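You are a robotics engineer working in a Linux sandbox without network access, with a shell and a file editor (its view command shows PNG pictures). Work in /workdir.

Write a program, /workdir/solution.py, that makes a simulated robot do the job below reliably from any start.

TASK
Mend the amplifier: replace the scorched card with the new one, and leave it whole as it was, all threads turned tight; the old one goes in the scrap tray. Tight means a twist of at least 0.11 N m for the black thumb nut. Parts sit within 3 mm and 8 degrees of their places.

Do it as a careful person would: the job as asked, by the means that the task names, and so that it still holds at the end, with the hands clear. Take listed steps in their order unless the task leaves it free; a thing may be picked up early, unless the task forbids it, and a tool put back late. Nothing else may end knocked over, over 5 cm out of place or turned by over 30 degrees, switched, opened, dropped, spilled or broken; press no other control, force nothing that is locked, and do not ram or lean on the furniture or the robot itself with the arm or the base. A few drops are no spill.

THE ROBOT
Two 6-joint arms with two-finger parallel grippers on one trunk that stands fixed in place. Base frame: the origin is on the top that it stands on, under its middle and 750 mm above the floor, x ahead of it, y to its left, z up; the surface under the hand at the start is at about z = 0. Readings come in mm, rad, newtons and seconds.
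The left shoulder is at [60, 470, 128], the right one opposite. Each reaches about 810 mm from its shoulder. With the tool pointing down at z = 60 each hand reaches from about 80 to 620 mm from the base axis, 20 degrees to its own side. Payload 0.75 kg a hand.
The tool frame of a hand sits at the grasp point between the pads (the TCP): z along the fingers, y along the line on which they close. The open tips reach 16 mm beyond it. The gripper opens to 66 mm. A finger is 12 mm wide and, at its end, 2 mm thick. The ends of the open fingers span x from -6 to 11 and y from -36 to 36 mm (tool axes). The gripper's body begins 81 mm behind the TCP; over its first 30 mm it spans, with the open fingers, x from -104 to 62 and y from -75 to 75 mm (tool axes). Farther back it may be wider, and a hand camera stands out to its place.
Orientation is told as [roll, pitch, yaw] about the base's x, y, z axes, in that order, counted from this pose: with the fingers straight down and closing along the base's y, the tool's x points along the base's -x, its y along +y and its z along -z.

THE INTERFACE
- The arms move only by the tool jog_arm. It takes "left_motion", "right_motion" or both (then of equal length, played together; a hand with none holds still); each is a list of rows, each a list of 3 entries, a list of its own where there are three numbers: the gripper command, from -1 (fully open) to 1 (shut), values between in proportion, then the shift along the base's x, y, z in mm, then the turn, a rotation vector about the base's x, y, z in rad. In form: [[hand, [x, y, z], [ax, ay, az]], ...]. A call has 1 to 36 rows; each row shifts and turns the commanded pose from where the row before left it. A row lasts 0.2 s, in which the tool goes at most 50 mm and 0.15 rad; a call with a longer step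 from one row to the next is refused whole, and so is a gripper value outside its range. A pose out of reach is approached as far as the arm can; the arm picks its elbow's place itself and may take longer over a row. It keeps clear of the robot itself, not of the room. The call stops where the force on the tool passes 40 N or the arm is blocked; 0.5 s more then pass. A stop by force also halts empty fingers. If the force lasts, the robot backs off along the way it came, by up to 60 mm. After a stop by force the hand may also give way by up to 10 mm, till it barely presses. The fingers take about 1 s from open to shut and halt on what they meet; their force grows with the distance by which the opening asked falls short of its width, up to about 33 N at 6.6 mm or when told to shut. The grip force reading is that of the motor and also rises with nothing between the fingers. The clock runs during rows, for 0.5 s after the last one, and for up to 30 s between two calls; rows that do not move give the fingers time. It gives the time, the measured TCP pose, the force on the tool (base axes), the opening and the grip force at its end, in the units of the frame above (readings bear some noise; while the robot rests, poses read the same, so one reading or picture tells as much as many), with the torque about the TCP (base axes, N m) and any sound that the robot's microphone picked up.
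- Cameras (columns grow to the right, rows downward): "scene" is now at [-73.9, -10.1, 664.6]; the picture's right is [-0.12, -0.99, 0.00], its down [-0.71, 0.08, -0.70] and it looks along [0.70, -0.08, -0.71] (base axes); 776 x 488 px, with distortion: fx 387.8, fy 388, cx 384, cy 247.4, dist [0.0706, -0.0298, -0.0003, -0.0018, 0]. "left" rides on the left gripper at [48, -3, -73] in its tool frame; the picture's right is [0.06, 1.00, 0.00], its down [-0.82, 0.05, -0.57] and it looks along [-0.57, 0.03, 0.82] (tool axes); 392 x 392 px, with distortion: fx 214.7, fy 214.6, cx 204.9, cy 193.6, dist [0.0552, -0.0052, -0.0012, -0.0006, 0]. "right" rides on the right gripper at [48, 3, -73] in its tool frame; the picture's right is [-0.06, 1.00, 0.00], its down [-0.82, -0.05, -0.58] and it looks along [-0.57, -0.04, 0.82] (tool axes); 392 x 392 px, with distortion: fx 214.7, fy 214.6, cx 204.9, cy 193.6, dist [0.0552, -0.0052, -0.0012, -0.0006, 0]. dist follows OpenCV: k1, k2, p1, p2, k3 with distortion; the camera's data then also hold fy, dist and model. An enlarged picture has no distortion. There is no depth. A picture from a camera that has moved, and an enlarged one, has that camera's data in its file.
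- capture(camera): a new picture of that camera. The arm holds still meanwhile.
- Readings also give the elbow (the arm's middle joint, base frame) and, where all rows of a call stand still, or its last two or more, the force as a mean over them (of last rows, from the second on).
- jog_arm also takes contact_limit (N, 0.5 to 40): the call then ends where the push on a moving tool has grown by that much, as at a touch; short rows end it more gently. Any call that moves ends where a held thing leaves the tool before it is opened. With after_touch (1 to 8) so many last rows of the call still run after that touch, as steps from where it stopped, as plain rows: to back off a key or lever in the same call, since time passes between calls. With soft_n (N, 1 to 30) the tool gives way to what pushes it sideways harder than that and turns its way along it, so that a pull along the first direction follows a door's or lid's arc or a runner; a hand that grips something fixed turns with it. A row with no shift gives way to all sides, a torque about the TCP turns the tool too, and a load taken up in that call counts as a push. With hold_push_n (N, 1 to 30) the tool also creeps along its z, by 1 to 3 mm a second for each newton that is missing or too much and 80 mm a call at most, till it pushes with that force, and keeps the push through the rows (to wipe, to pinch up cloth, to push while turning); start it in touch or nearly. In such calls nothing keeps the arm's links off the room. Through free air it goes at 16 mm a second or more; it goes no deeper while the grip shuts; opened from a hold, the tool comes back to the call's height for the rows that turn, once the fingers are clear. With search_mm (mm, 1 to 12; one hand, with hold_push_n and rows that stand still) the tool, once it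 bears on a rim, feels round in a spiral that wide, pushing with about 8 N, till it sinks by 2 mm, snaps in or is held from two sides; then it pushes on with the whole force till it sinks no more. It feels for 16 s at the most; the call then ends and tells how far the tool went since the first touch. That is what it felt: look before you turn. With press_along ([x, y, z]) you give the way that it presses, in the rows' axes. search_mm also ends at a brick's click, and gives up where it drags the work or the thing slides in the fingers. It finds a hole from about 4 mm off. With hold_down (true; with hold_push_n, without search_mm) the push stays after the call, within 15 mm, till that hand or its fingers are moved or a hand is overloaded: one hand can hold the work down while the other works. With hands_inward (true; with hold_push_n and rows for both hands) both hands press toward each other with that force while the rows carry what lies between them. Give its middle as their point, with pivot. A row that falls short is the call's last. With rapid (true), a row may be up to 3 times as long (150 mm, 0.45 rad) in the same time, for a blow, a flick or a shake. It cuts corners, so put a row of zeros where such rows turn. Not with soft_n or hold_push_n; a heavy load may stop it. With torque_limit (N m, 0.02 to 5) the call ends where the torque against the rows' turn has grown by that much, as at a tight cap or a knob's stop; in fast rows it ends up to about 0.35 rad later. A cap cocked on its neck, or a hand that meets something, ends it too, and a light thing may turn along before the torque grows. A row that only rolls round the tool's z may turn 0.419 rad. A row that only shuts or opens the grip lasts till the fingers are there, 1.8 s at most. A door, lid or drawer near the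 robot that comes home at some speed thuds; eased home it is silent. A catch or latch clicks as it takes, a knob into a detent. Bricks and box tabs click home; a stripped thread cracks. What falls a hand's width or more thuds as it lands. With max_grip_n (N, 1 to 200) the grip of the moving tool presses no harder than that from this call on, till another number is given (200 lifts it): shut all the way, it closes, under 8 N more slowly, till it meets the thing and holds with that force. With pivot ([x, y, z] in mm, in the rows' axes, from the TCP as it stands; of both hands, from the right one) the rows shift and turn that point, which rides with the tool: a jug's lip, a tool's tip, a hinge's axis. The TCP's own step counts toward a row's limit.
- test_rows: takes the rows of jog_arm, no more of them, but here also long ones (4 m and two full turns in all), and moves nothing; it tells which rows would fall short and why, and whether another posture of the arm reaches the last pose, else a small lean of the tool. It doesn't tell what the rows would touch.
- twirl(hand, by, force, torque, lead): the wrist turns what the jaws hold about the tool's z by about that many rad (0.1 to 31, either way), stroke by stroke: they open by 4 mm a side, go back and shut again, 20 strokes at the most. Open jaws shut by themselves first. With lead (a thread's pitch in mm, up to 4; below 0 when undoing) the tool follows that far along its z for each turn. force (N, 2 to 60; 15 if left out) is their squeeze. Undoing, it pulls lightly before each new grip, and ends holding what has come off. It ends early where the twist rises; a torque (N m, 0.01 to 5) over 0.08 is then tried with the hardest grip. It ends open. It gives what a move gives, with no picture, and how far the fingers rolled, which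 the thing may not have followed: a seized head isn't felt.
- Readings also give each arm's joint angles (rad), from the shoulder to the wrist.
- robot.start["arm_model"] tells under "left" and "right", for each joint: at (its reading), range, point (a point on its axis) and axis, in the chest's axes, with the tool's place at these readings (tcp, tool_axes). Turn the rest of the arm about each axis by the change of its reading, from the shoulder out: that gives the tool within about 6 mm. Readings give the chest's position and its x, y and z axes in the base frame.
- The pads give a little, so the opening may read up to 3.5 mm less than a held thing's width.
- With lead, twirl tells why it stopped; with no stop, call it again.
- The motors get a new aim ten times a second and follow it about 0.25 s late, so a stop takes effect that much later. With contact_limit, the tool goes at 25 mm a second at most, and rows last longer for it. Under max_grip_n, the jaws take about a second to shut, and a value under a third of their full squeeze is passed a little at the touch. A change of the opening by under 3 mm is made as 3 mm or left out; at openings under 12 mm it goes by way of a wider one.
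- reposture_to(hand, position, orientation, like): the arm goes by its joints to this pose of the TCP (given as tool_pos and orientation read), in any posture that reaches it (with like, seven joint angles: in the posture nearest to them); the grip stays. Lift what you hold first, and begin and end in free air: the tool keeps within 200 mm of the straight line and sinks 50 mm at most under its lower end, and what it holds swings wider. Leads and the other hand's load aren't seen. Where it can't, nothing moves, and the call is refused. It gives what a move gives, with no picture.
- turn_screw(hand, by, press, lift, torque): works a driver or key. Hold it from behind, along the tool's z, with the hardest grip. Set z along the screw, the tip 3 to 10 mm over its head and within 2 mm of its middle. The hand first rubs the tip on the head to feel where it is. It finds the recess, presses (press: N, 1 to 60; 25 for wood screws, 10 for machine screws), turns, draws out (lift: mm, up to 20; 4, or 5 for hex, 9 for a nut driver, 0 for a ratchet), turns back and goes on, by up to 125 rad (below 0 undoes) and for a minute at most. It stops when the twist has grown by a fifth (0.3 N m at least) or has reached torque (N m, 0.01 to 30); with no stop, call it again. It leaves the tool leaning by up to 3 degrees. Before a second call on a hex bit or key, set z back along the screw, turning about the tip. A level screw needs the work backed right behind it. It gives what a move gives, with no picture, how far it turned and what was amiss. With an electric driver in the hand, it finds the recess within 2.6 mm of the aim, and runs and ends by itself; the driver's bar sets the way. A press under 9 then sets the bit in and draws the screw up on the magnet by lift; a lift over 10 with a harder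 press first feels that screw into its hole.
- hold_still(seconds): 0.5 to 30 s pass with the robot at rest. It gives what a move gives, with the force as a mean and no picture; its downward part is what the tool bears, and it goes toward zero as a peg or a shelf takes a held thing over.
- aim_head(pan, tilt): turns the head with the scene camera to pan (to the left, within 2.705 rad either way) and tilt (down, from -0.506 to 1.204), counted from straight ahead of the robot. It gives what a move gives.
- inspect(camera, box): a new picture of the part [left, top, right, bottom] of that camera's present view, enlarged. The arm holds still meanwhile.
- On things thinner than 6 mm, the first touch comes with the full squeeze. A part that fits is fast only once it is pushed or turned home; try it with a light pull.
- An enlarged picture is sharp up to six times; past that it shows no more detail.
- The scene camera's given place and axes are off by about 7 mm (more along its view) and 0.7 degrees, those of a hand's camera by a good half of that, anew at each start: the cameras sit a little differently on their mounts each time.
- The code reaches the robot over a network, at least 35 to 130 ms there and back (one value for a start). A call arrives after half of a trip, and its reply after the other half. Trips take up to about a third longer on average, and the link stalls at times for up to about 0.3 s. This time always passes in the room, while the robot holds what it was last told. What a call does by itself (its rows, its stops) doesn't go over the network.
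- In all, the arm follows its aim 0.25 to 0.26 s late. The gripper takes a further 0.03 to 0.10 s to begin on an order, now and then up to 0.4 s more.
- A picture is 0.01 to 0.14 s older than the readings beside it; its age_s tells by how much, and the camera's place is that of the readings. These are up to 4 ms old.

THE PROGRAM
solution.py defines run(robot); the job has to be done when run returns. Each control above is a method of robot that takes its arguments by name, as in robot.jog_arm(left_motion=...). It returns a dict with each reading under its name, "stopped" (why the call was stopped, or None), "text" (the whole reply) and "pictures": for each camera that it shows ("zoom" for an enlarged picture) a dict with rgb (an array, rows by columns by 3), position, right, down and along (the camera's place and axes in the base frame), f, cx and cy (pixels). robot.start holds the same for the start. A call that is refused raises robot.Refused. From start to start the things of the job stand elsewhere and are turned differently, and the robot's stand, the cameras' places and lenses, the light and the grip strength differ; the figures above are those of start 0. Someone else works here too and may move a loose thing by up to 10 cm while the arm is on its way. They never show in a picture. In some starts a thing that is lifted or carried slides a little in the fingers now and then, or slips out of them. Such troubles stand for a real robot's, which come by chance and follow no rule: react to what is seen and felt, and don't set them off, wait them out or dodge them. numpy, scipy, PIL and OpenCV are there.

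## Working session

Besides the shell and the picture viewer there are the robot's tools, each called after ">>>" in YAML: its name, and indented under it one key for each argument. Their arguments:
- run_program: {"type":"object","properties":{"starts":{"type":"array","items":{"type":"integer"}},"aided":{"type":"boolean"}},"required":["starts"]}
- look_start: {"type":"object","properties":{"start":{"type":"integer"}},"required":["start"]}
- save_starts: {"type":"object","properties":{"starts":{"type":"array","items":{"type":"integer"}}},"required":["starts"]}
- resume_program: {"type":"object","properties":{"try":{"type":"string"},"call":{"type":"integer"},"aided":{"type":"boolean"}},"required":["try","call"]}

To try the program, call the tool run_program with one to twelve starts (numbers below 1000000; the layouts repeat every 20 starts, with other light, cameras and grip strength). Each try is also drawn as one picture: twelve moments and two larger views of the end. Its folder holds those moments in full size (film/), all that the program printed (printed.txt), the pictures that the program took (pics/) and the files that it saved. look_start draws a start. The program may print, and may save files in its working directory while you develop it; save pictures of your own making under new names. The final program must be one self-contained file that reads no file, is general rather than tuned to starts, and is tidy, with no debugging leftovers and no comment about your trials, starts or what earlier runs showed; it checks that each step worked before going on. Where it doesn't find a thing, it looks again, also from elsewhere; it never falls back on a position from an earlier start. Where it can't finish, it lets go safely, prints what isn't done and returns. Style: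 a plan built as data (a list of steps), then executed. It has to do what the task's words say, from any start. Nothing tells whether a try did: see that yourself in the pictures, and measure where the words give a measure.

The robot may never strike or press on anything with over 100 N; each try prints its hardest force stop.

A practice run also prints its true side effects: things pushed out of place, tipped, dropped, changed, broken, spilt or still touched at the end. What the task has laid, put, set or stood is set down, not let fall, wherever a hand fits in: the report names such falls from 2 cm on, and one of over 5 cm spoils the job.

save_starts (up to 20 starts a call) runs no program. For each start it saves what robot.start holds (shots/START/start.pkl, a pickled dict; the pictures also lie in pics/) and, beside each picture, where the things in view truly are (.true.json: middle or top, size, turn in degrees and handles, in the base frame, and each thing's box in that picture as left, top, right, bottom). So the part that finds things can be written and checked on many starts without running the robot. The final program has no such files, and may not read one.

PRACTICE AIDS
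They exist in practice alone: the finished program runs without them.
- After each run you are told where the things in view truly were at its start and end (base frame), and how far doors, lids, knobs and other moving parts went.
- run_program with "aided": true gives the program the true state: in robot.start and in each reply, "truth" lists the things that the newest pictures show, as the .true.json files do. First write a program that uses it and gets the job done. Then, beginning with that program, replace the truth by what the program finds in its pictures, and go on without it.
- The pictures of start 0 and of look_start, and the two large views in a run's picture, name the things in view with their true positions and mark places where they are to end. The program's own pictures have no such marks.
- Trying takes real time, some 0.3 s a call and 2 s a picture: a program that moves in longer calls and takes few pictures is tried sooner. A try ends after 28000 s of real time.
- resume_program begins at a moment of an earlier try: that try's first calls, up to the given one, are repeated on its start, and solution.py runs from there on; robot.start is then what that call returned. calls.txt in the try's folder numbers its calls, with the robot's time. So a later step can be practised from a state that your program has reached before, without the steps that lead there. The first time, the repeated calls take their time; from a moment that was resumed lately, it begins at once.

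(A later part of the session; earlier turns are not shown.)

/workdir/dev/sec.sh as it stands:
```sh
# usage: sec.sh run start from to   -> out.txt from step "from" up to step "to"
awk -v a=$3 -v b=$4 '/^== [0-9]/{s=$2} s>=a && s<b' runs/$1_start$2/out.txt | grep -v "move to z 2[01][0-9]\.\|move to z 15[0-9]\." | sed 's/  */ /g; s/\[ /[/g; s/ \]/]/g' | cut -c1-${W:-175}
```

```bash
cd /workdir; for r in 023 024 025 027 029; do for d in runs/${r}_start*; do grep -H "^Trouble\|GAVE" $d/out.txt; done; done | sed 's/runs\///; s/\/out.txt:Trouble while trying to//' | cut -c1-170; for d in runs/030_start*; do grep -H "^Trouble" $d/printed.txt; done | grep -v start105 | sed 's/runs\///; s/\/printed.txt:Trouble while trying to//' | cut -c1-170
```

```text
023_start0 plug in the new card: the lying card isn't seen where it should be
023_start0 plug in the new card: the lying card isn't seen where it should be
023_start0 plug in the new card: stopped in row 4 (left hand): the force on the tool passed its limit at 51 N (the readings are from after the stop); the commanded pose i
023_start0 plug in the new card: the lying card is nowhere to be seen
023_start0/out.txt:GAVE UP
023_start12 tighten the front left nut: the front left nut stands too high
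023_start12 tighten the front left nut: the front left nut stands too high
023_start12 tighten the front left nut: the front left nut stands too high
023_start12 tighten the front left nut: the front left nut stands too high
023_start12/out.txt:GAVE UP
023_start15 plug in the new card: the new card isn't seen where it should be
023_start15 plug in the new card: the new card isn't seen where it should be
023_start15 plug in the new card: the new card isn't seen where it should be
023_start15 plug in the new card: the new card isn't seen where it should be
023_start15/out.txt:GAVE UP
023_start16 put the lid on: the lid is nowhere to be seen
023_start16 put the lid on: the lid is nowhere to be seen
023_start16 put the lid on: the lid is nowhere to be seen
023_start16 put the lid on: the lid is nowhere to be seen
023_start16/out.txt:GAVE UP
023_start2 tighten the front left nut: the front left nut stands too high
023_start2 tighten the front left nut: the front left nut stands too high
023_start2 tighten the front left nut: the front left nut stands too high
023_start2 tighten the front left nut: the front left nut stands too high
023_start2/out.txt:GAVE UP
023_start3 put the lid on: stopped in row 5 (left hand): the held thing left the tool; the commanded pose is now the measured one
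023_start9 put the lid on: the lid isn't seen where it should be
023_start9 put the lid on: the lid is nowhere to be seen
023_start9 put the lid on: the lid is nowhere to be seen
023_start9 put the lid on: the lid is nowhere to be seen
023_start9/out.txt:GAVE UP
024_start0 plug in the new card: stopped in row 12 (left hand): the held thing left the tool; the commanded pose is now the measured one
024_start0 start the rear right nut: the rear right nut doesn't take the thread
024_start1 start the front left nut: the front left nut doesn't take the thread
024_start1 start the front left nut: stopped in row 7 (left hand): the held thing left the tool; the commanded pose is now the measured one
024_start1 start the front left nut: the front left nut isn't seen where it should be
024_start1 start the front left nut: stopped in row 7 (left hand): the held thing left the tool; the commanded pose is now the measured one
024_start1 start the front left nut: the front left nut is nowhere to be seen
024_start1/out.txt:GAVE UP
024_start10 start the front left nut: the front left nut isn't seen where it should be
024_start14 start the front right nut: stopped in row 4 (right hand): the held thing left the tool; the commanded pose is now the measured one
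024_start14 start the front right nut: the front right nut doesn't take the thread
024_start14 start the front right nut: the front right nut doesn't take the thread
024_start14 start the front right nut: the front right nut isn't seen where it should be
024_start14 start the front right nut: the front right nut doesn't take the thread
024_start14/out.txt:GAVE UP
024_start2 undo the rear right nut: a place is out of reach
024_start2 undo the rear right nut: a place is out of reach
024_start2 undo the rear right nut: a place is out of reach
024_start2 undo the rear right nut: a place is out of reach
024_start2 undo the rear right nut: a place is out of reach
024_start2/out.txt:GAVE UP
024_start4 start the rear right nut: the rear right nut doesn't take the thread
024_start6 put the lid aside: stopped in row 4 (left hand): the held thing left the tool; the commanded pose is now the measured one
024_start6 put the lid aside: the lid is nowhere to be seen
024_start6 put the lid aside: the lid is nowhere to be seen
024_start6 put the lid aside: the lid is nowhere to be seen
024_start6 put the lid aside: the lid is nowhere to be seen
024_start6/out.txt:GAVE UP
024_start7 start the rear right nut: the rear right nut isn't seen where it should be
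024_start8 stand clear and look the amplifier over: the amplifier doesn't look whole
024_start8 stand clear and look the amplifier over: the amplifier doesn't look whole
024_start8 stand clear and look the amplifier over: the amplifier doesn't look whole
024_start8 stand clear and look the amplifier over: the amplifier doesn't look whole
024_start8 stand clear and look the amplifier over: the amplifier doesn't look whole
024_start8/out.txt:GAVE UP
024_start9 start the front right nut: the front right nut isn't seen where it should be
025_start23 put the retainer bar on: the bar is nowhere to be seen
025_start23 put the retainer bar on: the bar is nowhere to be seen
025_start23 put the retainer bar on: the bar is nowhere to be seen
025_start23 put the retainer bar on: the bar is nowhere to be seen
025_start23 put the retainer bar on: the bar is nowhere to be seen
025_start23/out.txt:GAVE UP
025_start25 plug in the new card: the lying card isn't seen where it should be
025_start34 pull out the scorched card: stopped in row 2 (right hand): the force on the tool passed its limit at 40 N (the readings are from after the stop); the commande
025_start34 pull out the scorched card: the scorched card isn't in the hand
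025_start34 pull out the scorched card: the scorched card isn't in the hand
025_start34 pull out the scorched card: the scorched card isn't in the hand
025_start34 pull out the scorched card: the scorched card isn't in the hand
025_start34/out.txt:GAVE UP
025_start38 pull out the scorched card: the card doesn't come out of its socket
027_start40 put the lid aside: forced drop
027_start40 put the scorched card in the scrap tray: forced drop
027_start40 plug in the new card: forced drop
027_start40 plug in the new card: stopped in row 5 (left hand): the force on the tool passed its limit at 43 N (the readings are from after the stop); the commanded pose 
027_start40 plug in the new card: stopped in row 6 (left hand): the force on the tool passed its limit at 42 N (the readings are from after the stop); the commanded pose 
027_start40 plug in the new card: stopped in row 4 (left hand): the force on the tool passed its limit at 40 N (the readings are from after the stop); the commanded pose 
027_start40/out.txt:GAVE UP
027_start41 put the scorched card in the scrap tray: forced drop
027_start41 plug in the new card: stopped in row 5 (left hand): the held thing left the tool; the commanded pose is now the measured one
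027_start41 plug in the new card: forced drop
027_start41 plug in the new card: there is no room for the lying card
027_start41 plug in the new card: stopped in row 12 (left hand): the held thing left the tool; the commanded pose is now the measured one
027_start41/out.txt:GAVE UP
027_start43 put the lid aside: forced drop
027_start43 put the lid aside: there is no room for the lid
027_start43 pull out the scorched card: forced drop
027_start43 put the scorched card in the scrap tray: stopped in row 2 (right hand): the force on the tool passed its limit at 44 N (the readings are from after the stop);
027_start43 put the scorched card in the scrap tray: the fallen card isn't in the hand
027_start43 put the scorched card in the scrap tray: the fallen card isn't seen where it should be
027_start43 put the scorched card in the scrap tray: the fallen card isn't seen where it should be
027_start43 plug in the new card: forced drop
027_start43 put the retainer bar on: forced drop
027_start45 put the scorched card in the scrap tray: forced drop
027_start45 plug in the new card: forced drop
027_start45 put the lid on: forced drop
027_start46 put the lid aside: forced drop
027_start46 pull out the scorched card: forced drop
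027_start46 put the scorched card in the scrap tray: the fallen card isn't seen where it should be
027_start46 put the scorched card in the scrap tray: the fallen card isn't seen where it should be
027_start46 put the scorched card in the scrap tray: the fallen card isn't seen where it should be
027_start46 put the scorched card in the scrap tray: the fallen card isn't in the hand
027_start46 plug in the new card: forced drop
027_start46 plug in the new card: the lying card isn't in the hand
027_start46 plug in the new card: the lying card isn't in the hand
027_start46 plug in the new card: the lying card isn't in the hand
027_start46/out.txt:GAVE UP
027_start49 put the lid aside: forced drop
027_start49 pull out the scorched card: forced drop
027_start49 put the scorched card in the scrap tray: the fallen card isn't seen where it should be
027_start49 put the scorched card in the scrap tray: the fallen card isn't seen where it should be
027_start49 put the scorched card in the scrap tray: the fallen card isn't seen where it should be
027_start49 put the scorched card in the scrap tray: the fallen card isn't in the hand
027_start49 plug in the new card: forced drop
027_start49 plug in the new card: stopped in row 2 (right hand): the force on the tool passed its limit at 40 N (the readings are from after the stop); the commanded pose
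027_start49 plug in the new card: stopped in row 4 (right hand): the force on the tool passed its limit at 43 N (the readings are from after the stop); the commanded pose
027_start49 plug in the new card: stopped in row 5 (right hand): the force on the tool passed its limit at 40 N (the readings are from after the stop); the commanded pose
027_start49/out.txt:GAVE UP
027_start49/out.txt:    print('GAVE UP'); builtins.print('GAVE UP at',step.words); job.give_up(); return
027_start52 put the lid aside: forced drop
027_start52 put the lid aside: there is no room for the lid
027_start52 pull out the scorched card: forced drop
027_start52 put the scorched card in the scrap tray: the fallen card isn't seen where it should be
027_start52 put the scorched card in the scrap tray: the fallen card isn't seen where it should be
027_start52 put the scorched card in the scrap tray: stopped in row 8 (right hand): the force on the tool passed its limit at 95 N (the readings are from after the stop);
027_start52 put the scorched card in the scrap tray: stopped in row 8 (right hand): the force on the tool passed its limit at 47 N (the readings are from after the stop);
027_start52 plug in the new card: forced drop
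027_start52 plug in the new card: the lying card isn't in the hand
027_start52 plug in the new card: the lying card isn't in the hand
027_start52 plug in the new card: the lying card isn't in the hand
027_start52/out.txt:GAVE UP
027_start55 put the scorched card in the scrap tray: forced drop
027_start55 put the scorched card in the scrap tray: the fallen card is nowhere to be seen
027_start55 put the scorched card in the scrap tray: the fallen card isn't seen where it should be
027_start55 put the scorched card in the scrap tray: the fallen card isn't seen where it should be
027_start55 plug in the new card: forced drop
027_start55 plug in the new card: the lying card isn't in the hand
027_start55 plug in the new card: the lying card isn't in the hand
027_start55 plug in the new card: the lying card isn't in the hand
027_start55/out.txt:GAVE UP
029_start41 pull out the scorched card: forced drop
029_start41 plug in the new card: forced drop
029_start41 plug in the new card: the new card isn't in the hand
029_start41 plug in the new card: the lying card is nowhere to be seen
029_start41 plug in the new card: the lying card is nowhere to be seen
029_start41 plug in the new card: the lying card isn't seen where it should be
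029_start41/out.txt:GAVE UP
029_start43 pull out the scorched card: forced drop
029_start43 pull out the scorched card: the scorched card isn't in the hand
029_start43 put the scorched card in the scrap tray: the fallen card isn't seen where it should be
029_start43 put the scorched card in the scrap tray: the fallen card isn't in the hand
029_start43 put the scorched card in the scrap tray: the fallen card isn't in the hand
029_start43 put the scorched card in the scrap tray: the fallen card isn't in the hand
029_start43 put the scorched card in the scrap tray: the fallen card isn't in the hand
029_start43 plug in the new card: forced drop
029_start43 plug in the new card: the lying card is nowhere to be seen
029_start43 plug in the new card: the lying card isn't seen where it should be
029_start43 plug in the new card: the new card isn't seen where it should be
029_start43 plug in the new card: the new card isn't seen where it should be
029_start43/out.txt:GAVE UP
029_start46 pull out the scorched card: forced drop
029_start46 plug in the new card: forced drop
029_start47 pull out the scorched card: forced drop
029_start47 pull out the scorched card: the scorched card isn't in the hand
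029_start47 put the scorched card in the scrap tray: the fallen card isn't seen where it should be
029_start47 plug in the new card: forced drop
029_start47 plug in the new card: the lying card is nowhere to be seen
029_start47 plug in the new card: the lying card is nowhere to be seen
029_start47 plug in the new card: the lying card is nowhere to be seen
029_start47 plug in the new card: the lying card is nowhere to be seen
029_start47/out.txt:GAVE UP
029_start49 pull out the scorched card: forced drop
029_start49 plug in the new card: forced drop
029_start50 pull out the scorched card: forced drop
029_start50 pull out the scorched card: the scorched card isn't in the hand
029_start50 put the scorched card in the scrap tray: row 1 steps farther than a row can; nothing moved
029_start50 put the scorched card in the scrap tray: the fallen card isn't in the hand
029_start50 put the scorched card in the scrap tray: the fallen card isn't in the hand
029_start50 put the scorched card in the scrap tray: the fallen card isn't in the hand
029_start50 put the scorched card in the scrap tray: the fallen card isn't in the hand
029_start50 plug in the new card: forced drop
029_start50 start the front left nut: the front left nut isn't seen where it should be
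029_start50 start the front left nut: the front left nut isn't seen where it should be
029_start50 start the front left nut: the front left nut isn't seen where it should be
029_start50 start the front left nut: the front left nut isn't seen where it should be
029_start50 start the front left nut: the front left nut isn't seen where it should be
029_start50/out.txt:GAVE UP
029_start52 pull out the scorched card: forced drop
029_start52 plug in the new card: forced drop
029_start52 start the rear right nut: stopped in row 2 (right hand): the force on the tool passed its limit at 40 N (the readings are from after the stop); the commanded 
029_start53 pull out the scorched card: forced drop
029_start53 pull out the scorched card: the scorched card isn't in the hand
029_start53 put the scorched card in the scrap tray: the fallen card isn't seen where it should be
029_start53 put the scorched card in the scrap tray: the fallen card isn't seen where it should be
029_start53 plug in the new card: forced drop
029_start53 plug in the new card: the new card isn't seen where it should be
029_start53 tighten the front left nut: the front left nut isn't in the hand
029_start58 pull out the scorched card: forced drop
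029_start58 pull out the scorched card: the scorched card isn't in the hand
029_start58 put the scorched card in the scrap tray: the fallen card isn't in the hand
029_start58 put the scorched card in the scrap tray: the fallen card isn't in the hand
029_start58 put the scorched card in the scrap tray: the fallen card isn't seen where it should be
029_start58 put the scorched card in the scrap tray: the fallen card isn't seen where it should be
029_start58 put the scorched card in the scrap tray: the fallen card isn't in the hand
029_start58 plug in the new card: forced drop
029_start58 plug in the new card: the lying card isn't seen where it should be
029_start58 plug in the new card: stopped in row 14 (left hand): the held thing left the tool; the commanded pose is now the measured one
029_start58 put the retainer bar on: the bar isn't seen where it should be
029_start58 start the front left nut: the front left nut isn't seen where it should be
029_start58 start the front left nut: the front left nut isn't seen where it should be
029_start58 start the front left nut: the front left nut isn't seen where it should be
029_start58 start the front left nut: the front left nut isn't seen where it should be
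029_start58 start the front left nut: the front left nut isn't seen where it should be
029_start58/out.txt:GAVE UP
029_start59 plug in the new card: forced drop
030_start101 put the scorched card in the scrap tray: the scrap tray isn't seen where it should be
030_start104 pull out the scorched card: stopped in row 1 (right hand): the held thing left the tool; the commanded pose is now the measured one
030_start104 plug in the new card: stopped in row 3 (left hand): the held thing left the tool; the commanded pose is now the measured one
030_start104 plug in the new card: stopped in row 10 (left hand): the held thing left the tool; the commanded pose is now the measured one
030_start104 plug in the new card: stopped in row 4 (left hand): the held thing left the tool; the commanded pose is now the measured one
030_start106 put the retainer bar on: the bar isn't seen where it should be
030_start107 start the rear right nut: the rear right nut isn't seen where it should be
030_start108 start the front left nut: the front left nut isn't seen where it should be
030_start109 put the retainer bar on: the bar isn't seen where it should be
030_start111 pull out the scorched card: the amplifier isn't where it was
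```

```bash
cd /workdir; cat src/20_vision* src/35_finding*
```

```text
# -------------------------------------------------------------------- vision

TONES = {"light": (1 / 3, 1 / 3, 1 / 3), "dark": (-1 / 3, -1 / 3, -1 / 3), "blue": (-1, 0, 1),
         "yellow": (0.5, 0.5, -1), "gold": (0.72, 0.68, -0.78), "green": (-1, 1.3, -0.6),
         "red": (1, -1.5, 0.5), "brown": (1.2, -1.6, 0),
         "either": (1 / 3, 1 / 3, 1 / 3)}     # for edges that may be lighter on either side


def sample(image, pixels):
    pixels = pixels.astype(np.float32)
    return cv2.remap(image, pixels[..., 0], pixels[..., 1], cv2.INTER_LINEAR,
                     borderMode=cv2.BORDER_REPLICATE)


class View:
    """A picture with its lens, and the parts of it that the fingers hide."""

    def __init__(self, picture):
        self.rgb = picture["rgb"].astype(np.float32)
        self.focal = np.array([picture["f"], picture.get("fy", picture["f"])])
        self.centre = np.array([picture["cx"], picture["cy"]])
        self.dist = np.array(picture.get("dist", np.zeros(5)), float)
        axes = np.stack([picture["right"], picture["down"], picture["along"]], 1)
        self.pose = frame(picture["position"], Rotation.from_matrix(axes).as_matrix())
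        self.hidden = np.ones(self.rgb.shape[:2], np.float32)
        self.hidden[3:-3, 3:-3] = 0
        self.solids = []
        self.layers = {}

    def project(self, points):
        """Pixels of points that are given in the camera's frame."""
        depth = np.maximum(points[..., 2], 1.0)
        x, y = points[..., 0] / depth, points[..., 1] / depth
        k1, k2, p1, p2, k3 = self.dist
        r = np.minimum(x * x + y * y, 1.9)
        gain = 1 + r * (k1 + r * (k2 + r * k3))
        bent = np.stack([x * gain + 2 * p1 * x * y + p2 * (r + 2 * x * x),
                         y * gain + p1 * (r + 2 * y * y) + 2 * p2 * x * y], -1)
        return np.clip(bent * self.focal + self.centre, -9000, 9000)

    def box_around(self, point, radius):
        """The part of the picture that shows a ball, given in the camera's frame."""
        size = np.array(self.rgb.shape[1::-1])
        half = np.clip(radius * self.focal[0] / max(point[2], 1), 35, size.min() / 2)
        middle = np.clip(self.project(point), half, size - half)
        return [*(middle - half), *(middle + half)]

    def hide(self, outline, margin):
        """Masks a polygon that is given in the camera's frame."""
        pixels = np.round(self.project(outline)).astype(np.int32)
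        cv2.fillPoly(self.hidden, [pixels], 1)
        cv2.polylines(self.hidden, [pixels], True, 1, 2 * margin + 1)

    def tone(self, name, blur):
        if (name, blur) not in self.layers:
            mixed = self.rgb @ np.float32(TONES[name])
            self.layers[name, blur] = cv2.GaussianBlur(mixed, (0, 0), blur)
        return self.layers[name, blur]

    def slopes(self, name, blur):
        """Gradient of a tone, relative to the brightness around it."""
        if (name, blur, "slopes") not in self.layers:
            scale = (1 - self.hidden) * blur / 8 / (self.tone("light", 2 * blur) + 30)
            self.layers[name, blur, "slopes"] = np.dstack(
                [cv2.Sobel(self.tone(name, blur), cv2.CV_32F, *way) * scale
                 for way in ((1, 0), (0, 1))])
        return self.layers[name, blur, "slopes"]


class Shape:
    """The edges that a thing shows and the boxes with which it hides others."""

    def __init__(self):
        self.rows, self.boxes = [], []

    def line(self, a, b, side, tone, facing=(0, 0, 0), step=3.0, trim=0.8):
        """An edge from a to b; the tone is stronger toward side; seen only from facing."""
        a, b = np.array(a, float), np.array(b, float)
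        length = norm(b - a)
        count = max(1, round(length / step))
        for s in np.linspace(trim, length - trim, count) if count > 1 else [length / 2]:
            self.rows.append(([*(a + (b - a) * s / length), *((b - a) / length), *side, *facing],
                              tone))
        return self

    def outline(self, corners, top, tone, sign=1, bottom=None, **spacing):
        """A level anticlockwise polygon; with a bottom, the silhouette of that prism."""
        for a, b in zip(corners, np.roll(corners, -1, 0)):
            out = np.array([b[1] - a[1], a[0] - b[0], 0]) / norm(np.subtract(b, a))
            if bottom is None:
                self.line((*a, top), (*b, top), -sign * out, tone, Z, **spacing)
            else:
                self.line((*a, top), (*b, top), -sign * out, tone, -out, **spacing)
                self.line((*a, bottom), (*b, bottom), -sign * out, tone, out, **spacing)
        return self

    def solid(self, low, high):
        self.boxes.append((np.array(low, float), np.array(high, float)))
        return self

    def plus(self, other, pose=np.eye(4)):
        """A new shape: this one and another at a pose that keeps the axes parallel."""
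        both = Shape()
        both.rows = self.rows + [
            ([*carry(pose, row[:3]), *(np.reshape(row[3:], (3, 3)) @ pose[:3, :3].T).ravel()], tone)
            for row, tone in other.rows]
        ends = [carry(pose, box) for box in other.boxes]
        both.boxes = self.boxes + [(e.min(0), e.max(0)) for e in ends]
        return both

    @cached_property
    def arrays(self):
        table = np.array([row for row, _ in self.rows])
        return (*np.split(table, 4, 1), np.array([tone for _, tone in self.rows]))


def oblong(x, y, half_x, half_y):
    return [(x - half_x, y - half_y), (x + half_x, y - half_y),
            (x + half_x, y + half_y), (x - half_x, y + half_y)]


def circle(x, y, radius, count=24):
    angles = np.arange(count) * 2 * np.pi / count
    return np.c_[x + radius * np.cos(angles), y + radius * np.sin(angles)] * 1.0


def blocked(eye, points, boxes):
    """Which points a box hides from the eye."""
    ray = eye - points
    ray = np.where(abs(ray) < 1e-6, 1e-6, ray)
    hit = np.zeros(len(points), bool)
    for low, high in boxes:
        a, b = (low - points) / ray, (high - points) / ray
        enter = np.maximum(np.minimum(a, b).max(1), 0)
        leave = np.minimum(np.maximum(a, b).min(1), 1)
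        hit |= (leave - enter) * norm(ray) > 0.7
    return hit


def seen_edges(view, shape, pose):
    """Edge points that face the camera, with their tones, pixels and normals in the picture."""
    points, along, side, facing, tones = shape.arrays
    eye = inv(pose)[:3, 3]
    keep = (np.sum((eye - points) * facing, 1) >= 0) & (carry(pose, points)[:, 2] > 25)
    keep[keep] = ~blocked(eye, points[keep], shape.boxes)
    for place, boxes in view.solids:
        theirs = inv(place)
        keep[keep] = ~blocked(theirs[:3, 3], carry(theirs @ pose, points[keep]), boxes)
    points, along, side, tones = points[keep], along[keep], side[keep], tones[keep]
    pixels, ahead, beside = (view.project(carry(pose, points + 0.3 * d)) for d in (0, along, side))
    normals = (ahead - pixels)[:, ::-1] * [-1, 1]
    normals /= norm(normals)[:, None] + 1e-9
    normals *= np.sign(np.sum((beside - pixels) * normals, 1))[:, None]
    return points, tones, pixels, normals


def find_edges(view, shape, pose, reach):
    """For each visible edge point, the best matching edge in the picture within reach."""
    points, tones, pixels, normals = seen_edges(view, shape, pose)
    if len(points):
        clear = sample(view.hidden, pixels[:, None])[:, 0] < 0.01
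        points, tones, pixels, normals = points[clear], tones[clear], pixels[clear], normals[clear]
    if not len(points):
        return points, pixels, normals, np.zeros(0)
    steps = np.arange(-reach - 1, reach + 1.01, 0.5)
    probes = pixels[:, None] + steps[:, None] * normals[:, None]
    profile = np.zeros(probes.shape[:2])
    for tone in set(tones):
        profile[tones == tone] = sample(view.tone(tone, 0.8), probes[tones == tone])
    level = sample(view.tone("light", 3.0), pixels[:, None]) + 30
    rise = (profile[:, 4:] - profile[:, :-4]) / level * (sample(view.hidden, probes[:, 2:-2]) < 0.5)
    rise[tones == "either"] = abs(rise[tones == "either"])
    steps = steps[2:-2]
    peak = (rise[:, 1:-1] >= rise[:, :-2]) & (rise[:, 1:-1] >= rise[:, 2:])
    merit = np.sqrt(np.maximum(rise[:, 1:-1], 0)) * peak * np.exp(-(steps[1:-1] / reach) ** 2)
    at, row = merit.argmax(1) + 1, np.arange(len(points))
    a, b, c = rise[row, at - 1], rise[row, at], rise[row, at + 1]
    offset = steps[at] + 0.25 * np.clip((a - c) / np.minimum(a - 2 * b + c, -1e-6), -2, 2)
    trust = np.clip((b - 0.03) / 0.06, 0, 1) * (merit.max(1) > 0)
    return points, pixels + offset[:, None] * normals, normals, trust


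class Fit(NamedTuple):
    pose: np.ndarray      # of the shape, in the camera's frame
    matched: float        # edge points that lie on an edge of the picture
    share: float          # their share of the visible ones

    @property
    def score(self):
        return self.matched * self.share


def refine(views, shape, start, expected, doubt, pivot, reaches=(6, 4, 3, 2.5)):
    """Robust least squares on the edges; doubt bounds the twist from the expected pose."""
    pose, stiffness = start, np.diag(1 / np.square(doubt))
    for reach in reaches:
        found = [(view, *find_edges(view, shape, pose, reach * np.sqrt(view.focal[0] / 215)))
                 for view in views]
        for _ in range(3):
            matrix, vector = stiffness.copy(), -stiffness @ difference(expected, pose, pivot)
            matched = visible = 0
            for view, points, targets, normals, trust in found:
                local = carry(pose, points)
                pixels = view.project(local)
                miss = np.sum((targets - pixels) * normals, 1)
                slope = np.stack([np.sum((view.project(local + 0.01 * axis) - pixels) * normals, 1)
                                  for axis in pose[:3, :3].T], 1) * 100
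                rows = np.c_[slope, np.cross(points - pivot, slope)]
                grain = np.sqrt(view.focal[0] / 215)
                weight = trust / (1 + (miss / (0.3 * reach * grain)) ** 2) ** 2
                matrix += rows.T @ (rows * weight[:, None]) / (0.7 * grain) ** 2
                vector += rows.T @ (weight * miss) / (0.7 * grain) ** 2
                matched, visible = matched + weight.sum(), visible + len(points)
            pose = nudged(pose, np.linalg.solve(matrix, vector), pivot)
    return Fit(pose, matched, matched / max(visible, 1))


def search(view, shape, expected, spans, pivot, count=4):
    """The few best poses on a grid of shifts and turns about z around the expected one."""
    pixel = norm(carry(expected, pivot)) / view.focal[0]
    blur = float(np.clip(np.round(max(spans[:2]) / pixel / 14), 1.5, 6))
    size = np.median(norm(shape.arrays[0][:, :2] - pivot[:2])) + 1
    step = 1.3 * blur * pixel
    xs, ys, zs, yaws = (np.linspace(-span, span, 2 * round(span / pitch) + 1) * (span >= pitch / 2)
                        for span, pitch in zip(spans, (step, step, 2.5 * step, step / size)))
    shifts = np.stack(np.meshgrid(xs, ys, zs), -1).reshape(-1, 3)
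    scores = np.zeros((len(yaws), len(shifts)))
    for score, yaw in zip(scores, yaws):
        pose = nudged(expected, np.array([0, 0, 0, 0, 0, yaw]), pivot)
        points, tones, pixels, normals = seen_edges(view, shape, pose)
        near = np.flatnonzero(norm(pixels - view.rgb.shape[1::-1] / np.float32(2))
                              < view.rgb.shape[1] * 0.75 + max(spans[:2]) / pixel)
        near = near[::len(near) // 250 + 1]
        for tone in set(tones[near]):
            k = near[tones[near] == tone]
            probes = view.project(carry(pose, points[k])[:, None] + shifts @ expected[:3, :3].T)
            rise = np.sum(sample(view.slopes(tone, blur), probes) * normals[k, None], -1)
            score += np.clip(abs(rise) if tone == "either" else rise, -0.03, 0.06).sum(0)
    best = []
    for _ in range(count):
        i, j = np.unravel_index(scores.argmax(), scores.shape)
        best.append(nudged(expected, np.r_[shifts[j], 0, 0, yaws[i]], pivot))
        apart = np.hypot(norm(shifts - shifts[j]), (yaws[:, None] - yaws[i]) * size)
        scores[apart < 3 * step] = -99
    return best


def locate(views, shape, expected, doubt, pivot=(0, 0, 0), count=3):
    """The pose of a shape in the camera's frame, sought within twice the doubt."""
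    pivot, doubt = np.array(pivot, float), np.array(doubt, float)
    starts = search(views[0], shape, expected, 2 * doubt[[0, 1, 2, 5]], pivot, count)
    fits = [refine(views, shape, start, expected, doubt, pivot) for start in starts]
    return max(fits, key=lambda fit: fit.score
               - np.sum((difference(expected, fit.pose, pivot) / doubt) ** 2) / 2)


# ------------------------------------------------------------------- finding

class Look(NamedTuple):
    """How a thing that stands level is found: first as a blob, then by its edges."""
    shape: Shape
    tone: str             # of the blob, or "striped"
    blob: tuple           # its middle, in the shape's frame
    size: float           # its radius
    play: float           # how far off that middle the blob may seem to be
    swing: float          # the turn either way that, with its twins, covers all the ways it stands
    least: float          # edge points that have to match
    tilt: float = 0.03    # by how much a fit may tilt it
    twins: tuple = ()     # other poses, in its own frame, in which it looks much the same
    share: float = 0.5    # of its visible edge points that have to match


def grid(pose, half_x, half_y, cell):
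    """Points that cover an oblong in the xy plane of a pose."""
    xs, ys = np.meshgrid(np.arange(-half_x, half_x, cell), np.arange(-half_y, half_y, cell))
    return carry(pose, np.dstack([xs, ys, 0 * xs]))


def blobs(view, look, centre, radius, count):
    """The few places within radius of a point, at its height, that are most like the blob."""
    cell = look.size / 10
    points = grid(frame(centre), radius + 3 * look.size, radius + 3 * look.size, cell)
    pixels = view.project(carry(inv(view.pose), points))
    shown = sample(view.hidden, pixels) < 0.5

    def smooth(image, sigma):
        return (cv2.GaussianBlur(image * shown, (0, 0), sigma)
                / (cv2.GaussianBlur(shown.astype(np.float32), (0, 0), sigma) + 1e-3))

    plan = sample(view.tone("light" if look.tone == "striped" else look.tone, 0.5), pixels)
    if look.tone == "striped":
        plan = abs(smooth(plan, 0.6) - smooth(plan, 1.5))
    level = smooth(sample(view.tone("light", 0.5), pixels), 18) + 30
    merit = cv2.GaussianBlur((plan - smooth(plan, 18)) / level * shown, (0, 0), 6)
    peaks = (merit >= cv2.dilate(merit, np.ones((21, 21)))) & (merit > 0.004)
    peaks &= norm(points - centre) < radius
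    return points[peaks][np.argsort(-merit[peaks])[:count]]


def is_good(fit, look):
    return fit.share > look.share and fit.matched > look.least


def recognise(view, look, stances, radius, count=3, up=2.5):
    """Poses of the thing within radius of poses in which it might stand, the likeliest first."""
    blob, doubt, fits = np.array(look.blob, float), (5, 5, up, look.tilt, look.tilt, 0.1), []
    spans = (look.play, look.play, 0, look.swing)

    def best(starts):
        return max((refine([view], look.shape, start, start, doubt, blob) for start in starts),
                   key=lambda fit: fit.score)

    for stance in stances:
        middle = carry(stance, blob)
        for place in [middle, *blobs(view, look, middle, radius, 2 if fits else count)]:
            expected = inv(view.pose) @ shifted(stance, place - middle)
            fit = best(start for twin in (frame(), *look.twins)
                       for start in search(view, look.shape, expected @ twin, spans, blob, 3))
            fits.append(best(fit.pose @ twin for twin in (frame(), *look.twins)))
        fits.sort(key=lambda fit: -fit.score)
        if fits[0].share > 0.7 and is_good(fits[0], look):
            break
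    return [view.pose @ fit.pose for fit in fits if is_good(fit, look)]


def is_plain(view, pose, half_x, half_y):
    """Whether nothing lies on an oblong patch of the table."""
    pixels = view.project(carry(inv(view.pose), grid(pose, half_x, half_y, 2)))
    slope = norm(sample(view.slopes("light", 1.2), pixels))
    return sample(view.hidden, pixels).max() < 0.5 and np.percentile(slope, 98) < 0.045
```

```bash
cd /workdir; for s in 1 14; do echo "--- $s"; grep -n -B7 -A1 "STOPPED.*left the tool" runs/024_start$s/out.txt | sed 's/  */ /g; s/\[ /[/g; s/ \]/]/g' | cut -c1-170; done; echo; grep -c . runs/029_start50/out.txt; W=150 bash dev/sec.sh 029 50 18 19 | head -24
```

```text
--- 1
183-349 settle 0.8 l [291.2 153.6 93.8] q6 -2.91 gap 20.2 F [0.1 0.4 -6.1] est [291.1 153.8 74.9] true [283. 150. 78.] y66 t0
184-350 move to z 86.4 l [290.8 153.4 93.1] q6 -2.91 gap 20.2 F [-2.5 1.7 14.1] est [290.8 153.4 74.2] true [283. 150. 78.] y65 t0
185-352 move to z 96.8 l [292.7 153.2 95.8] q6 2.91 gap 20.2 F [3.1 -3.6 -19.1] est [292.7 153.1 76.9] true [284. 148. 81.] y91 t1
186-Trouble while trying to start the front left nut: the front left nut doesn't take the thread
187-354 move to z 213.6 r [228.2 -449.6 211.4] q6 0.10 gap 36.1 F [-1.2 -1.2 -5.2]
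188-355 move to z 211.4 r [229. -449.3 211.6] q6 0.10 gap 36.1 F [1. -0.6 1.1]
189-357 move to z 150.0 l [293.3 153. 146.3] q6 2.90 gap 20.5 F [3. -4.1 -20.6] est [293.3 153. 127.3] true [283. 149. 131.] y92 t17
190:358 STOPPED stopped in row 7 (left hand): the held thing left the tool; the comman
191-Trouble while trying to start the front left nut: stopped in row 7 (left hand): the held thing left the tool; the commanded pose is now the measured one
--
202-381 grip l [262.9 138.1 89.7] q6 2.29 gap 20.9 F [-0.4 2.8 -0.1] est [263.4 138.1 69.4] true [255. 132. 77.] y170 t0
203-382 move to z 115.7 l [264.3 138.6 108.8] q6 2.28 gap 20.9 F [4.8 -5.5 -20.2] est [264.8 138.8 88.5] true [256. 133. 96.] y171 t6
204-383 gauge:front left nut 14 0.38 [0.3 0.2 -1.9 0. -0. -0.]
205-Trouble while trying to start the front left nut: the front left nut isn't seen where it should be
206-385 move to z 216.6 r [230.9 -449.7 215.9] q6 0.10 gap 36.1 F [-3.1 -1.7 -6.]
207-386 move to z 215.9 r [231.4 -449.6 216.] q6 0.10 gap 36.1 F [0.7 -2.1 -1.7]
208-388 move to z 150.0 l [264.9 139.9 142.2] q6 2.28 gap 20.9 F [3. -3.4 -19.8] est [265.3 140.4 121.9] true [257. 134. 128.] y174 t17
209:389 STOPPED stopped in row 7 (left hand): the held thing left the tool; the comman
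210-Trouble while trying to start the front left nut: stopped in row 7 (left hand): the held thing left the tool; the commanded pose is now the measured one
--- 14
231-437 fix 71 0.89 [-0.7 2.1 0.8 0.5 -0.2 2.9]
232-439 fix 67 0.84 [0. -0.2 -0.2 -0.4 0.2 0.2]
233-440 gauge:front right nut 30 0.86 [0. -0. -0.1 0. 0.1 0.]
234-450 settle 2.3 r [290.4 -10.7 91.] q6 -2.91 gap 20.7 F [3.9 8.1 1.2] est [290. -11.4 75.2] true [280. -11. 82.] y86 t1
235-451 move to z 83.3 r [290. -11.3 90.2] q6 -2.91 gap 20.7 F [4.1 8. 11.] est [289.5 -11.7 74.3] true [280. -11. 81.] y86 t1
236-453 move to z 93.4 r [287.6 -11.1 92.5] q6 2.91 gap 20.0 F [1.7 2.5 -4.2] est [287.4 -11.7 76.6] true [277. -16. 85.] y137 t12
237-460 settle 0.9 r [292.2 -10.3 91.8] q6 -2.91 gap 20.0 F [5.6 10.5 1.8] est [291.8 -10.8 76.] true [280. -14. 84.] y110 t11
238:461 STOPPED stopped in row 4 (right hand): the held thing left the tool; the comma
239-Trouble while trying to start the front right nut: stopped in row 4 (right hand): the held thing left the tool; the commanded pose is now the measured one

343
== 18 start the front left nut | call 496 t 1074 real 2879
498 recognise dark 42/0.89 42/0.89 29/0.62 29/0.62 13/0.35 [(array([226.8, -10. , 3.8]), -1)] [0] near [227.1 52.4 4.6] 1
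500 pick_up:front left nut 15 0.32 [0.6 1.4 -0.4 -0. 0. 0.]
Trouble while trying to start the front left nut: the front left nut isn't seen where it should be
502 move to z 72.3 l [228.5 59.8 75.2] q6 -1.16 gap 35.4 F [-1.1 1.1 -5.7]
510 relocate 355 0.95 [-0.9 1. -0.9 -0. 0.1 -0.]
510 relocate 355 0.96 [0.2 0. -0.9 0. 0.1 0.]
512 recognise dark 43/0.90 43/0.90 28/0.58 28/0.58 12/0.26 [(array([227. , -9.9, 4.]), -1)] [0] near [227.8 58.8 2.8] 1
514 pick_up:front left nut 17 0.35 [-0.3 1.3 1.4 -0. -0. 0.]
Trouble while trying to start the front left nut: the front left nut isn't seen where it should be
516 move to z 77.3 l [231.1 58.3 78.4] q6 -1.15 gap 35.4 F [-0.2 -0.1 -6.3]
524 relocate 355 0.95 [0.2 -0. -0.9 0.1 0.1 0.]
524 relocate 355 0.95 [0.1 -0.1 -0.9 0.1 0.1 -0.]
526 recognise dark 42/0.88 42/0.88 27/0.57 27/0.57 13/0.27 [(array([226.9, -9.9, 4.1]), -1)] [0] near [228.1 58.9 2.3] 1
528 pick_up:front left nut 16 0.33 [0.1 1.3 0.2 0. -0. -0.]
Trouble while trying to start the front left nut: the front left nut isn't seen where it should be
530 move to z 72.6 l [228.3 60.4 72.6] q6 -1.15 gap 35.4 F [-0.9 1.5 -5.6]
538 relocate 354 0.95 [0.1 -0.1 -0.9 0.1 0.1 0.]
538 relocate 355 0.95 [0.1 -0.1 -0.8 0.1 0.1 0.]
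540 recognise dark 41/0.86 41/0.86 28/0.60 28/0.60 12/0.27 [(array([226.9, -9.9, 3.9]), -1)] [0] near [228.2 58.9 2.] 1
542 pick_up:front left nut 17 0.36 [0.8 1.5 -0.8 -0. -0. 0.]
Trouble while trying to start the front left nut: the front left nut isn't seen where it should be
544 move to z 72.0 l [228.1 60. 69.1] q6 -1.16 gap 35.4 F [0.1 2.1 -5.9]
552 relocate 354 0.95 [0.1 -0.1 -0.9 0.1 0.1 -0.]
```

```bash
cd /workdir; cat src/30_shapes*; cat dev/dbg.py; cat dev/margin.py
```

```text
# -------------------------------------------------------- what things look like

STUDS = np.array([(-51, 81), (51, 81), (-51, -81), (51, -81)], float)


def finger_corners(gap, side):
    """Corners of a finger's silhouette in the tool frame, from its inner root to its outer."""
    y = side * (gap / 2 + 0.3)
    low, high = np.array([-2.6, y, 16]), np.array([7.7, y, 16])
    back = high + [0, side * 1.2, 0]
    return low + [-15.5, side * 3.9, -70], low, high, back, back + [8.9, side * 15.6, -40]


def finger_shape(gap):
    shape = Shape()
    for side in (-1, 1):
        root, low, high, back, ridge = finger_corners(gap, side)
        shape.line(low, high, -side * Y, "light", step=0.8)
        shape.line(back, back + 0.6 * (ridge - back), X, "light", step=1.2)
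        shape.line(low, low + 0.35 * (root - low), -side * Y, "light", step=1.2)
    return shape


def nut_shape():
    """Origin in the middle of its foot."""
    shape = Shape().outline(circle(0, 0, 11.1, 36), 14, "light", -1, bottom=5)
    shape.outline(circle(0, 0, 2.95, 12), 14, "light", -1)
    for x, y in ((7.5, 7.5), (10, 4), (4, 10)):
        shape.solid((-x, -y, 5), (x, y, 14))
    return shape


def lid_shape():
    """Origin in the middle of its underside."""
    shape = Shape().outline(oblong(0, 0, 65, 95), 3, "blue", bottom=0, trim=2)
    for x, y in itertools.product(range(-28, 29, 8), (-45, 45)):
        shape.outline(oblong(x, y, 1.5, 13), 3.1, "light", -1, step=7, trim=1.5)
    return shape.solid((-36, -8, 3), (36, 8, 26))


def case_shape():
    """The open amplifier. Origin on the table, under its middle."""
    shape = Shape().outline(oblong(0, 0, 65, 95), 63, "light", trim=3, step=4)
    shape.outline(oblong(0, 0, 62.1, 92.1), 63, "light", -1, trim=3, step=4)
    shape.outline(oblong(0, -28, 37.5, 50), 12.4, "green", trim=2)
    shape.outline(oblong(-11.95, -28, 2.75, 7.2), 12.4, "light", step=1.5)
    shape.outline(circle(0, 58, 18.25, 36), 43.7, "blue").solid((-16, 40, 5), (16, 76, 43))
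    for x, y in STUDS:
        out_x, out_y = np.sign(x), np.sign(y)
        shape.line((x - 10 * out_x, y - 8, 62.4), (x - 10 * out_x, y + 8, 62.4), out_x * X, "light")
        shape.line((x - 8, y - 10 * out_y, 62.4), (x + 8, y - 10 * out_y, 62.4), out_y * Y, "light")
        shape.solid((x - 9.5, y - 9.5, 5), (x + 9.5, y + 9.5, 62))
    for y in (-74, 18):
        shape.outline(circle(0, y, 5.65, 16), 51, "light").solid((-4, y - 4, 5), (4, y + 4, 50))
    return shape


def bar_shape():
    """Origin in the middle of its underside; it is long in y."""
    shape = Shape().solid((-6, -24, 0), (6, 24, 11.5)).solid((-6, -42, 0), (6, 42, 3.5))
    for side in (-1, 1):
        x, out = side * 6.4, side * X
        shape.line((x, -24, 11.2), (x, 24, 11.2), -out, "gold", -out, 2)
        shape.line((x, -38, 0.5), (x, 38, 0.5), -out, "gold", out, 2)
        shape.line((x, -39, 3.5), (x, -26, 3.5), -out, "gold", -out, 2)
        shape.line((x, 26, 3.5), (x, 39, 3.5), -out, "gold", -out, 2)
        shape.outline(circle(0, side * 46, 8), 4, "gold", bottom=0)
        shape.outline(circle(0, side * 46, 3, 12), 4, "gold", -1)
    return shape


def card_outline(tone, side):
    """Board and plug from the back (side 1) or the front (-1). The origin is under the middle of
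    the plug; x points to the card's back, y along it and z up."""
    shape = Shape().solid((-3.5, -14, 13.3), (8.4, 14, 37.7)).solid((1.6, -32, 11.5), (2, 32, 37.5))
    board, plug, facing = 1.9 + 0.6 * side, 2.8 * side, side * X
    shape.line((plug, -31, 11), (plug, 31, 11), Z, tone, facing, 2)
    shape.line((0.5 * side, -28.5, -0.5), (0.5 * side, 28.5, -0.5), -Z, "either", facing, 1.2)
    for end in (-1, 1):
        shape.line((board, end * 17, 38.3), (board, end * 33, 38.3), -Z, tone, facing, 2)
        shape.line((board, end * 33.2, 11), (board, end * 33.2, 38), -end * Y, tone, facing, 2)
        shape.line((plug, end * 30.1, 1.5), (plug, end * 30.1, 10), end * Y, "either", facing, 1.2)
    return shape


def new_card_shape():
    shape = card_outline("green", 1).plus(card_outline("green", -1))
    shape.outline(oblong(-7, 0, 2.8, 7.1), 38.3, "light", step=0.85)
    for x, y, side in itertools.product((-9, 9), range(-15, 16, 5), (-1, 1)):
        end, step = 25.5 + side * 12.5, 4 if x > 0 else 2 if y * side == 15 else 7
        shape.line((x, y + side, 13), (x, y + side, 38), -side * Y, "light", x * X, step, 2)
        shape.line((x, y - 0.5, end), (x, y + 0.5, end), -side * Z, "light", x * X)
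    for y in (-25, 25):
        rim = circle(y, 26, 5.1)
        shape.solid((-7.2, y - 4, 22), (1, y + 4, 30))
        for a, b in zip(rim, np.roll(rim, 1, 0)):
            shape.line((-7.9, *a), (-7.9, *b), (0, *(rim.mean(0) - a) / 5), "blue", -X)
    return shape


def old_card_shape():
    shape = card_outline("brown", 1).plus(card_outline("dark", 1))
    for y in (-16.2, 16.2):
        shape.line((9, y, 13), (9, y, 38), -np.sign(y) * Y, "dark", -np.sign(y) * Y, 1)
        shape.line((2.5, y, 13), (2.5, y, 38), -np.sign(y) * Y, "dark", np.sign(y) * Y, 1)
    return shape


def card_body():
    return Shape().solid((1, -33, 0), (3, 33, 37.7)).solid((-9, -16, 13), (9, 16, 37.7))


def card_top_shape():
    """The new card, upright and seen from above."""
    shape = card_body().outline(oblong(-7, 0, 2.1, 7.1), 38.3, "light", step=1.5)
    shape.line((0.95, -33, 38), (0.95, 33, 38), X, "green", Z, 2.5)
    shape.line((3, -33, 38), (3, 33, 38), -X, "green", Z, 2.5)
    for side in (-1, 1):
        shape.line((1.4, side * 33, 38), (2.6, side * 33, 38), -side * Y, "green", Z, 0.5, 0.2)
        shape.line((-8.3, side * 21, 28.5), (-8.3, side * 29, 28.5), X, "blue", Z, 1.5)
        for y in (-25.1, 25.1):
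            rim = y + side * 4.5
            shape.line((-7, rim, 27.5), (0, rim, 27.5), -side * Y, "blue", Z, 1.5)
        for y in range(-15, 16, 5):
            for x in (4, -8.5) if abs(y) >= 10 else (4,):
                shape.line((x, y + side, 38), (x + 4.5, y + side, 38), -side * Y, "light", Z, 1.5)
    for y in range(-15, 15, 5):
        shape.line((-3.1, y + 2, 38), (-3.1, y + 3, 38), X, "light", Z)
    return shape


LYING = frame((25.5, 0, 9), np.c_[Z, Y, -X])   # the card on its face, its heat sink over the origin
FLIP = frame((0, 0, 18), turn(X * np.pi))      # turns the lying card onto its back
HALF_TURN = spin(Z * np.pi)
NUT, LID, CASE, BAR = nut_shape(), lid_shape(), case_shape(), bar_shape()
CARD_BODY, CARD_TOP = card_body(), card_top_shape()
LYING_CARD = Shape().plus(new_card_shape(), LYING)
FALLEN_CARD = Shape().plus(old_card_shape(), LYING)
SCRAP_TRAY = Shape().outline(oblong(0, 0, 50, 65), 22, "red", trim=8)


import pickle
def overlay(view,shape,pose,k=2,reach=2.5):
    im=cv2.resize((255*(view.rgb/255)**0.7).astype(np.uint8),None,fx=k,fy=k,interpolation=cv2.INTER_CUBIC)
    return draw(im,view,shape,pose,k,reach)
def draw(im,view,shape,pose,k=2,reach=2.5):
    g=np.sqrt(view.focal[0]/215)
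    P,tg,n,tr=find_edges(view,shape,pose,reach*g)
    if len(P):
        uv=view.project(carry(pose,P)); miss=np.sum((tg-uv)*n,1)
        for p,m,t in zip(uv,miss,tr):
            cv2.circle(im,tuple(np.round((p+.5)*k-.5).astype(int)),1,(0,255,0) if t>.3 and abs(m)<.8*g else (255,0,0) if t>.3 else (255,0,255),-1)
    return im
def tile(ims,cols):
    h=max(i.shape[0] for i in ims); w=max(i.shape[1] for i in ims)
    ims=[np.pad(i,((0,h-i.shape[0]),(0,w-i.shape[1]),(0,0))) for i in ims]
    while len(ims)%cols: ims.append(np.zeros_like(ims[0]))
    return np.vstack([np.hstack(ims[i:i+cols]) for i in range(0,len(ims),cols)])
def save(name,rgb): cv2.imwrite('/workdir/tmp/'+name+'.png',np.ascontiguousarray(rgb[:,:,::-1]))
def loadlog(n,start='*'):
    import glob,pickle
    return pickle.load(open(glob.glob('/workdir/runs/%03d_start%s/log.pkl'%(n,start))[0],'rb'))
np.set_printoptions(precision=2,suppress=True,linewidth=200)
def toolread(rd,h): return frame(rd[h+'_tool_pos'],Rotation.from_euler('xyz',rd[h+'_orientation']).as_matrix()@FINGERS_DOWN)
def logview(LOG,n):
    row=[r for r in LOG if r[0]==n][0]; r=row[3]; v=View(list(r['pictures'].values())[0])
    if 'cam' in r:
        v.pose=r['cam']; v.mount=r['mount']; v.gap=r['gap']
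        for side in (-1, 1):
            c=finger_corners(r['gap'],side); v.hide(carry(inv(r['mount']),[*c,c[-1]+side*90*Y,c[0]+side*90*Y]),round(v.focal[0]/90))
    return v
def rect(v,pose,x0,x1,y0,y1,z,s=5,step=10,g=.8):
    """pose: thing in camera frame. picture: +x up, +y left"""
    Xs,Ys=np.meshgrid(np.arange(x1,x0,-1/s),np.arange(y1,y0,-1/s),indexing='ij')
    uv=v.project(carry(pose,np.dstack([Xs,Ys,np.full(Xs.shape,z)]))).astype(np.float32)
    im=cv2.remap((255*(v.rgb/255)**g).astype(np.uint8),uv[...,0],uv[...,1],cv2.INTER_CUBIC)
    for x in range(int(np.ceil(x0/step))*step,int(x1)+1,step):
        r=int(round((x1-x)*s)); cv2.putText(im,str(x),(2,r+4),0,0.35,(255,0,255),1)
        for y in range(int(np.ceil(y0/step))*step,int(y1)+1,step): cv2.drawMarker(im,(int(round((y1-y)*s)),r),(255,0,255),cv2.MARKER_CROSS,3)
    for y in range(int(np.ceil(y0/step))*step,int(y1)+1,step): cv2.putText(im,str(y),(int(round((y1-y)*s))-10,10),0,0.35,(255,0,255),1)
    return im
def bundle(groups,poses,fn,params,free,reaches=(6,5,4,3,3,2.5),doubt=(3,3,3,.03,.03,.03),pivot=(0,0,40),pd=3.):
    """groups: list of lists of views sharing a camera pose; poses: thing in camera frame"""
    params=dict(params); p0=dict(params); poses=[p.copy() for p in poses]; e0=[p.copy() for p in poses]; pivot=np.array(pivot,float); n=len(free)
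    for reach in reaches:
        sh=fn(**params); P0=sh.arrays[0]
        dP=[]
        for k in free:
            q=dict(params); q[k]+=1e-3; Pk=fn(**q).arrays[0]
            dP.append((Pk-P0)/1e-3 if Pk.shape==P0.shape else -(fn(**dict(params,**{k:params[k]-1e-3})).arrays[0]-P0)/1e-3)
        dP=np.array(dP).reshape(n,len(P0),3); key={tuple(np.round(p,6)):i for i,p in enumerate(P0)}
        N=n+6*len(poses); H=np.zeros((N,N)); g=np.zeros(N); tot=vis=0
        for i,(vs,pose) in enumerate(zip(groups,poses)):
            sl=slice(n+6*i,n+6*i+6); S=np.diag(1/np.square(doubt)); H[sl,sl]+=S; g[sl]-=S@difference(e0[i],pose,pivot)
            for v in vs:
                gr=np.sqrt(v.focal[0]/215); P,tg,nr,tr=find_edges(v,sh,pose,reach*gr)
                if not len(P): continue
                idx=[key[tuple(np.round(p,6))] for p in P]; loc=carry(pose,P); uv=v.project(loc); miss=np.sum((tg-uv)*nr,1)
                s=np.stack([np.sum((v.project(loc+.01*ax)-uv)*nr,1) for ax in pose[:3,:3].T],1)*100
                Jm=np.zeros((len(P),N)); Jm[:,sl]=np.c_[s,np.cross(P-pivot,s)]; Jm[:,:n]=np.einsum('kij,ij->ik',dP[:,idx],s)
                w=tr/(1+(miss/(.3*reach*gr))**2)**2; tot+=w.sum(); vis+=len(P); w=w/(.7*gr)**2
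                H+=Jm.T@(Jm*w[:,None]); g+=Jm.T@(w*miss)
        H[:n,:n]+=np.eye(n)/pd**2; g[:n]-=np.array([params[k]-p0[k] for k in free])/pd**2
        d=np.linalg.solve(H,g)
        for k,x in zip(free,d): params[k]+=x
        poses=[nudged(p,d[n+6*i:n+6*i+6],pivot) for i,p in enumerate(poses)]
    sd=np.sqrt(np.diag(inv(H)))
    print('share %.2f'%(tot/vis),'  '.join('%s=%.2f(%.2f)'%(k,params[k],s) for k,s in zip(free,sd)))
    return params,poses
def logpic(LOG,n,size=470,fit=True):
    r=[x for x in LOG if x[0]==n][0][3]; v=logview(LOG,n)
    if fit and 'fit' in r:
        sh=Shape(); sh.rows=r['rows']; sh.boxes=r['boxes']; v.solids=r['solids']; im=overlay(v,sh,r['fit'])
    else: im=(255*(v.rgb/255)**.7).astype(np.uint8)
    im=cv2.resize(im,(size*im.shape[1]//im.shape[0],size),interpolation=cv2.INTER_AREA if im.shape[0]>size else cv2.INTER_CUBIC)
    return cv2.putText(im,str(n),(4,16),0,.6,(255,0,255),2)
def logrows(LOG,a,b,side):
    for n,c,kw,r,rd in LOG:
        if a<=n<=b and c=='jog_arm':
            m=kw.get(side+'_motion'); 
            if m: print(n,len(m),'shift',np.sum([x[1] for x in m],0).round(1),'turn',np.degrees(np.sum([x[2] for x in m],0)).round(1),'pos',rd[side+'_tool_pos'],np.degrees(rd[side+'_orientation']).round(1),'F',rd[side+'_force'],rd[side+'_finger_gap'])
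def joint_log(st,LOG,side,a,b):
    ch=Chain(st['arm_model'][side],np.array(st['chest position'])); cmd=None; last=None
    for n,c,kw,r,rd in LOG:
        if c=='reposture_to' and kw['hand']==side: cmd=frame(kw['position'],Rotation.from_euler('xyz',kw['orientation']).as_matrix()@FINGERS_DOWN)
        m=kw.get(side+'_motion')
        if m and cmd is not None:
            for x in m: cmd=frame(cmd[:3,3]+x[1],turn(x[2])@cmd[:3,:3])
            q=ch.inverse(toolread(rd,side),np.array(rd[side+'_joint angles'])[JOINTS]*ch.signs); e=ch.inverse(cmd,q)-q
            if a<=n<=b: print(n,len(m),'t',rd['time_s'],'dq',((q-last)*1e3).round(0),'cmd-q',(e*1e3).round(0),'F',rd[side+'_force'],r['stopped'] or '')
            last=q
import sys,glob,re,collections
import numpy as np
S=collections.defaultdict(list)
for run in map(int,sys.argv[1:]):
  for d in sorted(glob.glob('/workdir/runs/%03d_start*'%run)):
    last={}
    for line in open(d+'/out.txt'):
        m=re.match(r'(\d+)\s+([a-z_]+(?::[a-z ]+?)?) (\d+) (\d\.\d\d) \[',line)
        if m:
            k=re.sub(r'(front|rear) (left|right) ','',m[2]); key=(k,m[1]); last[key]=max(last.get(key,(0,0)),(float(m[4]),int(m[3])))
        m=re.match(r'(\d+)\s+recognise (\w+) (\d+)/(\d\.\d\d)',line)
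        if m and '[(array' in line: last[('recognise '+m[2],m[1])]=(float(m[4]),int(m[3]))
    for (k,n),v in last.items(): S[k].append((*v,d.split('/')[-1][1:].replace('_start','/')+':'+n))
for k,v in sorted(S.items()):
    v.sort(); print('%-24s n=%3d med %.2f minN %d low:'%(k,len(v),v[len(v)//2][0],min(x[1] for x in v)),' '.join('%.2f(%s)'%(x[0],x[2]) for x in v[:5]))
```

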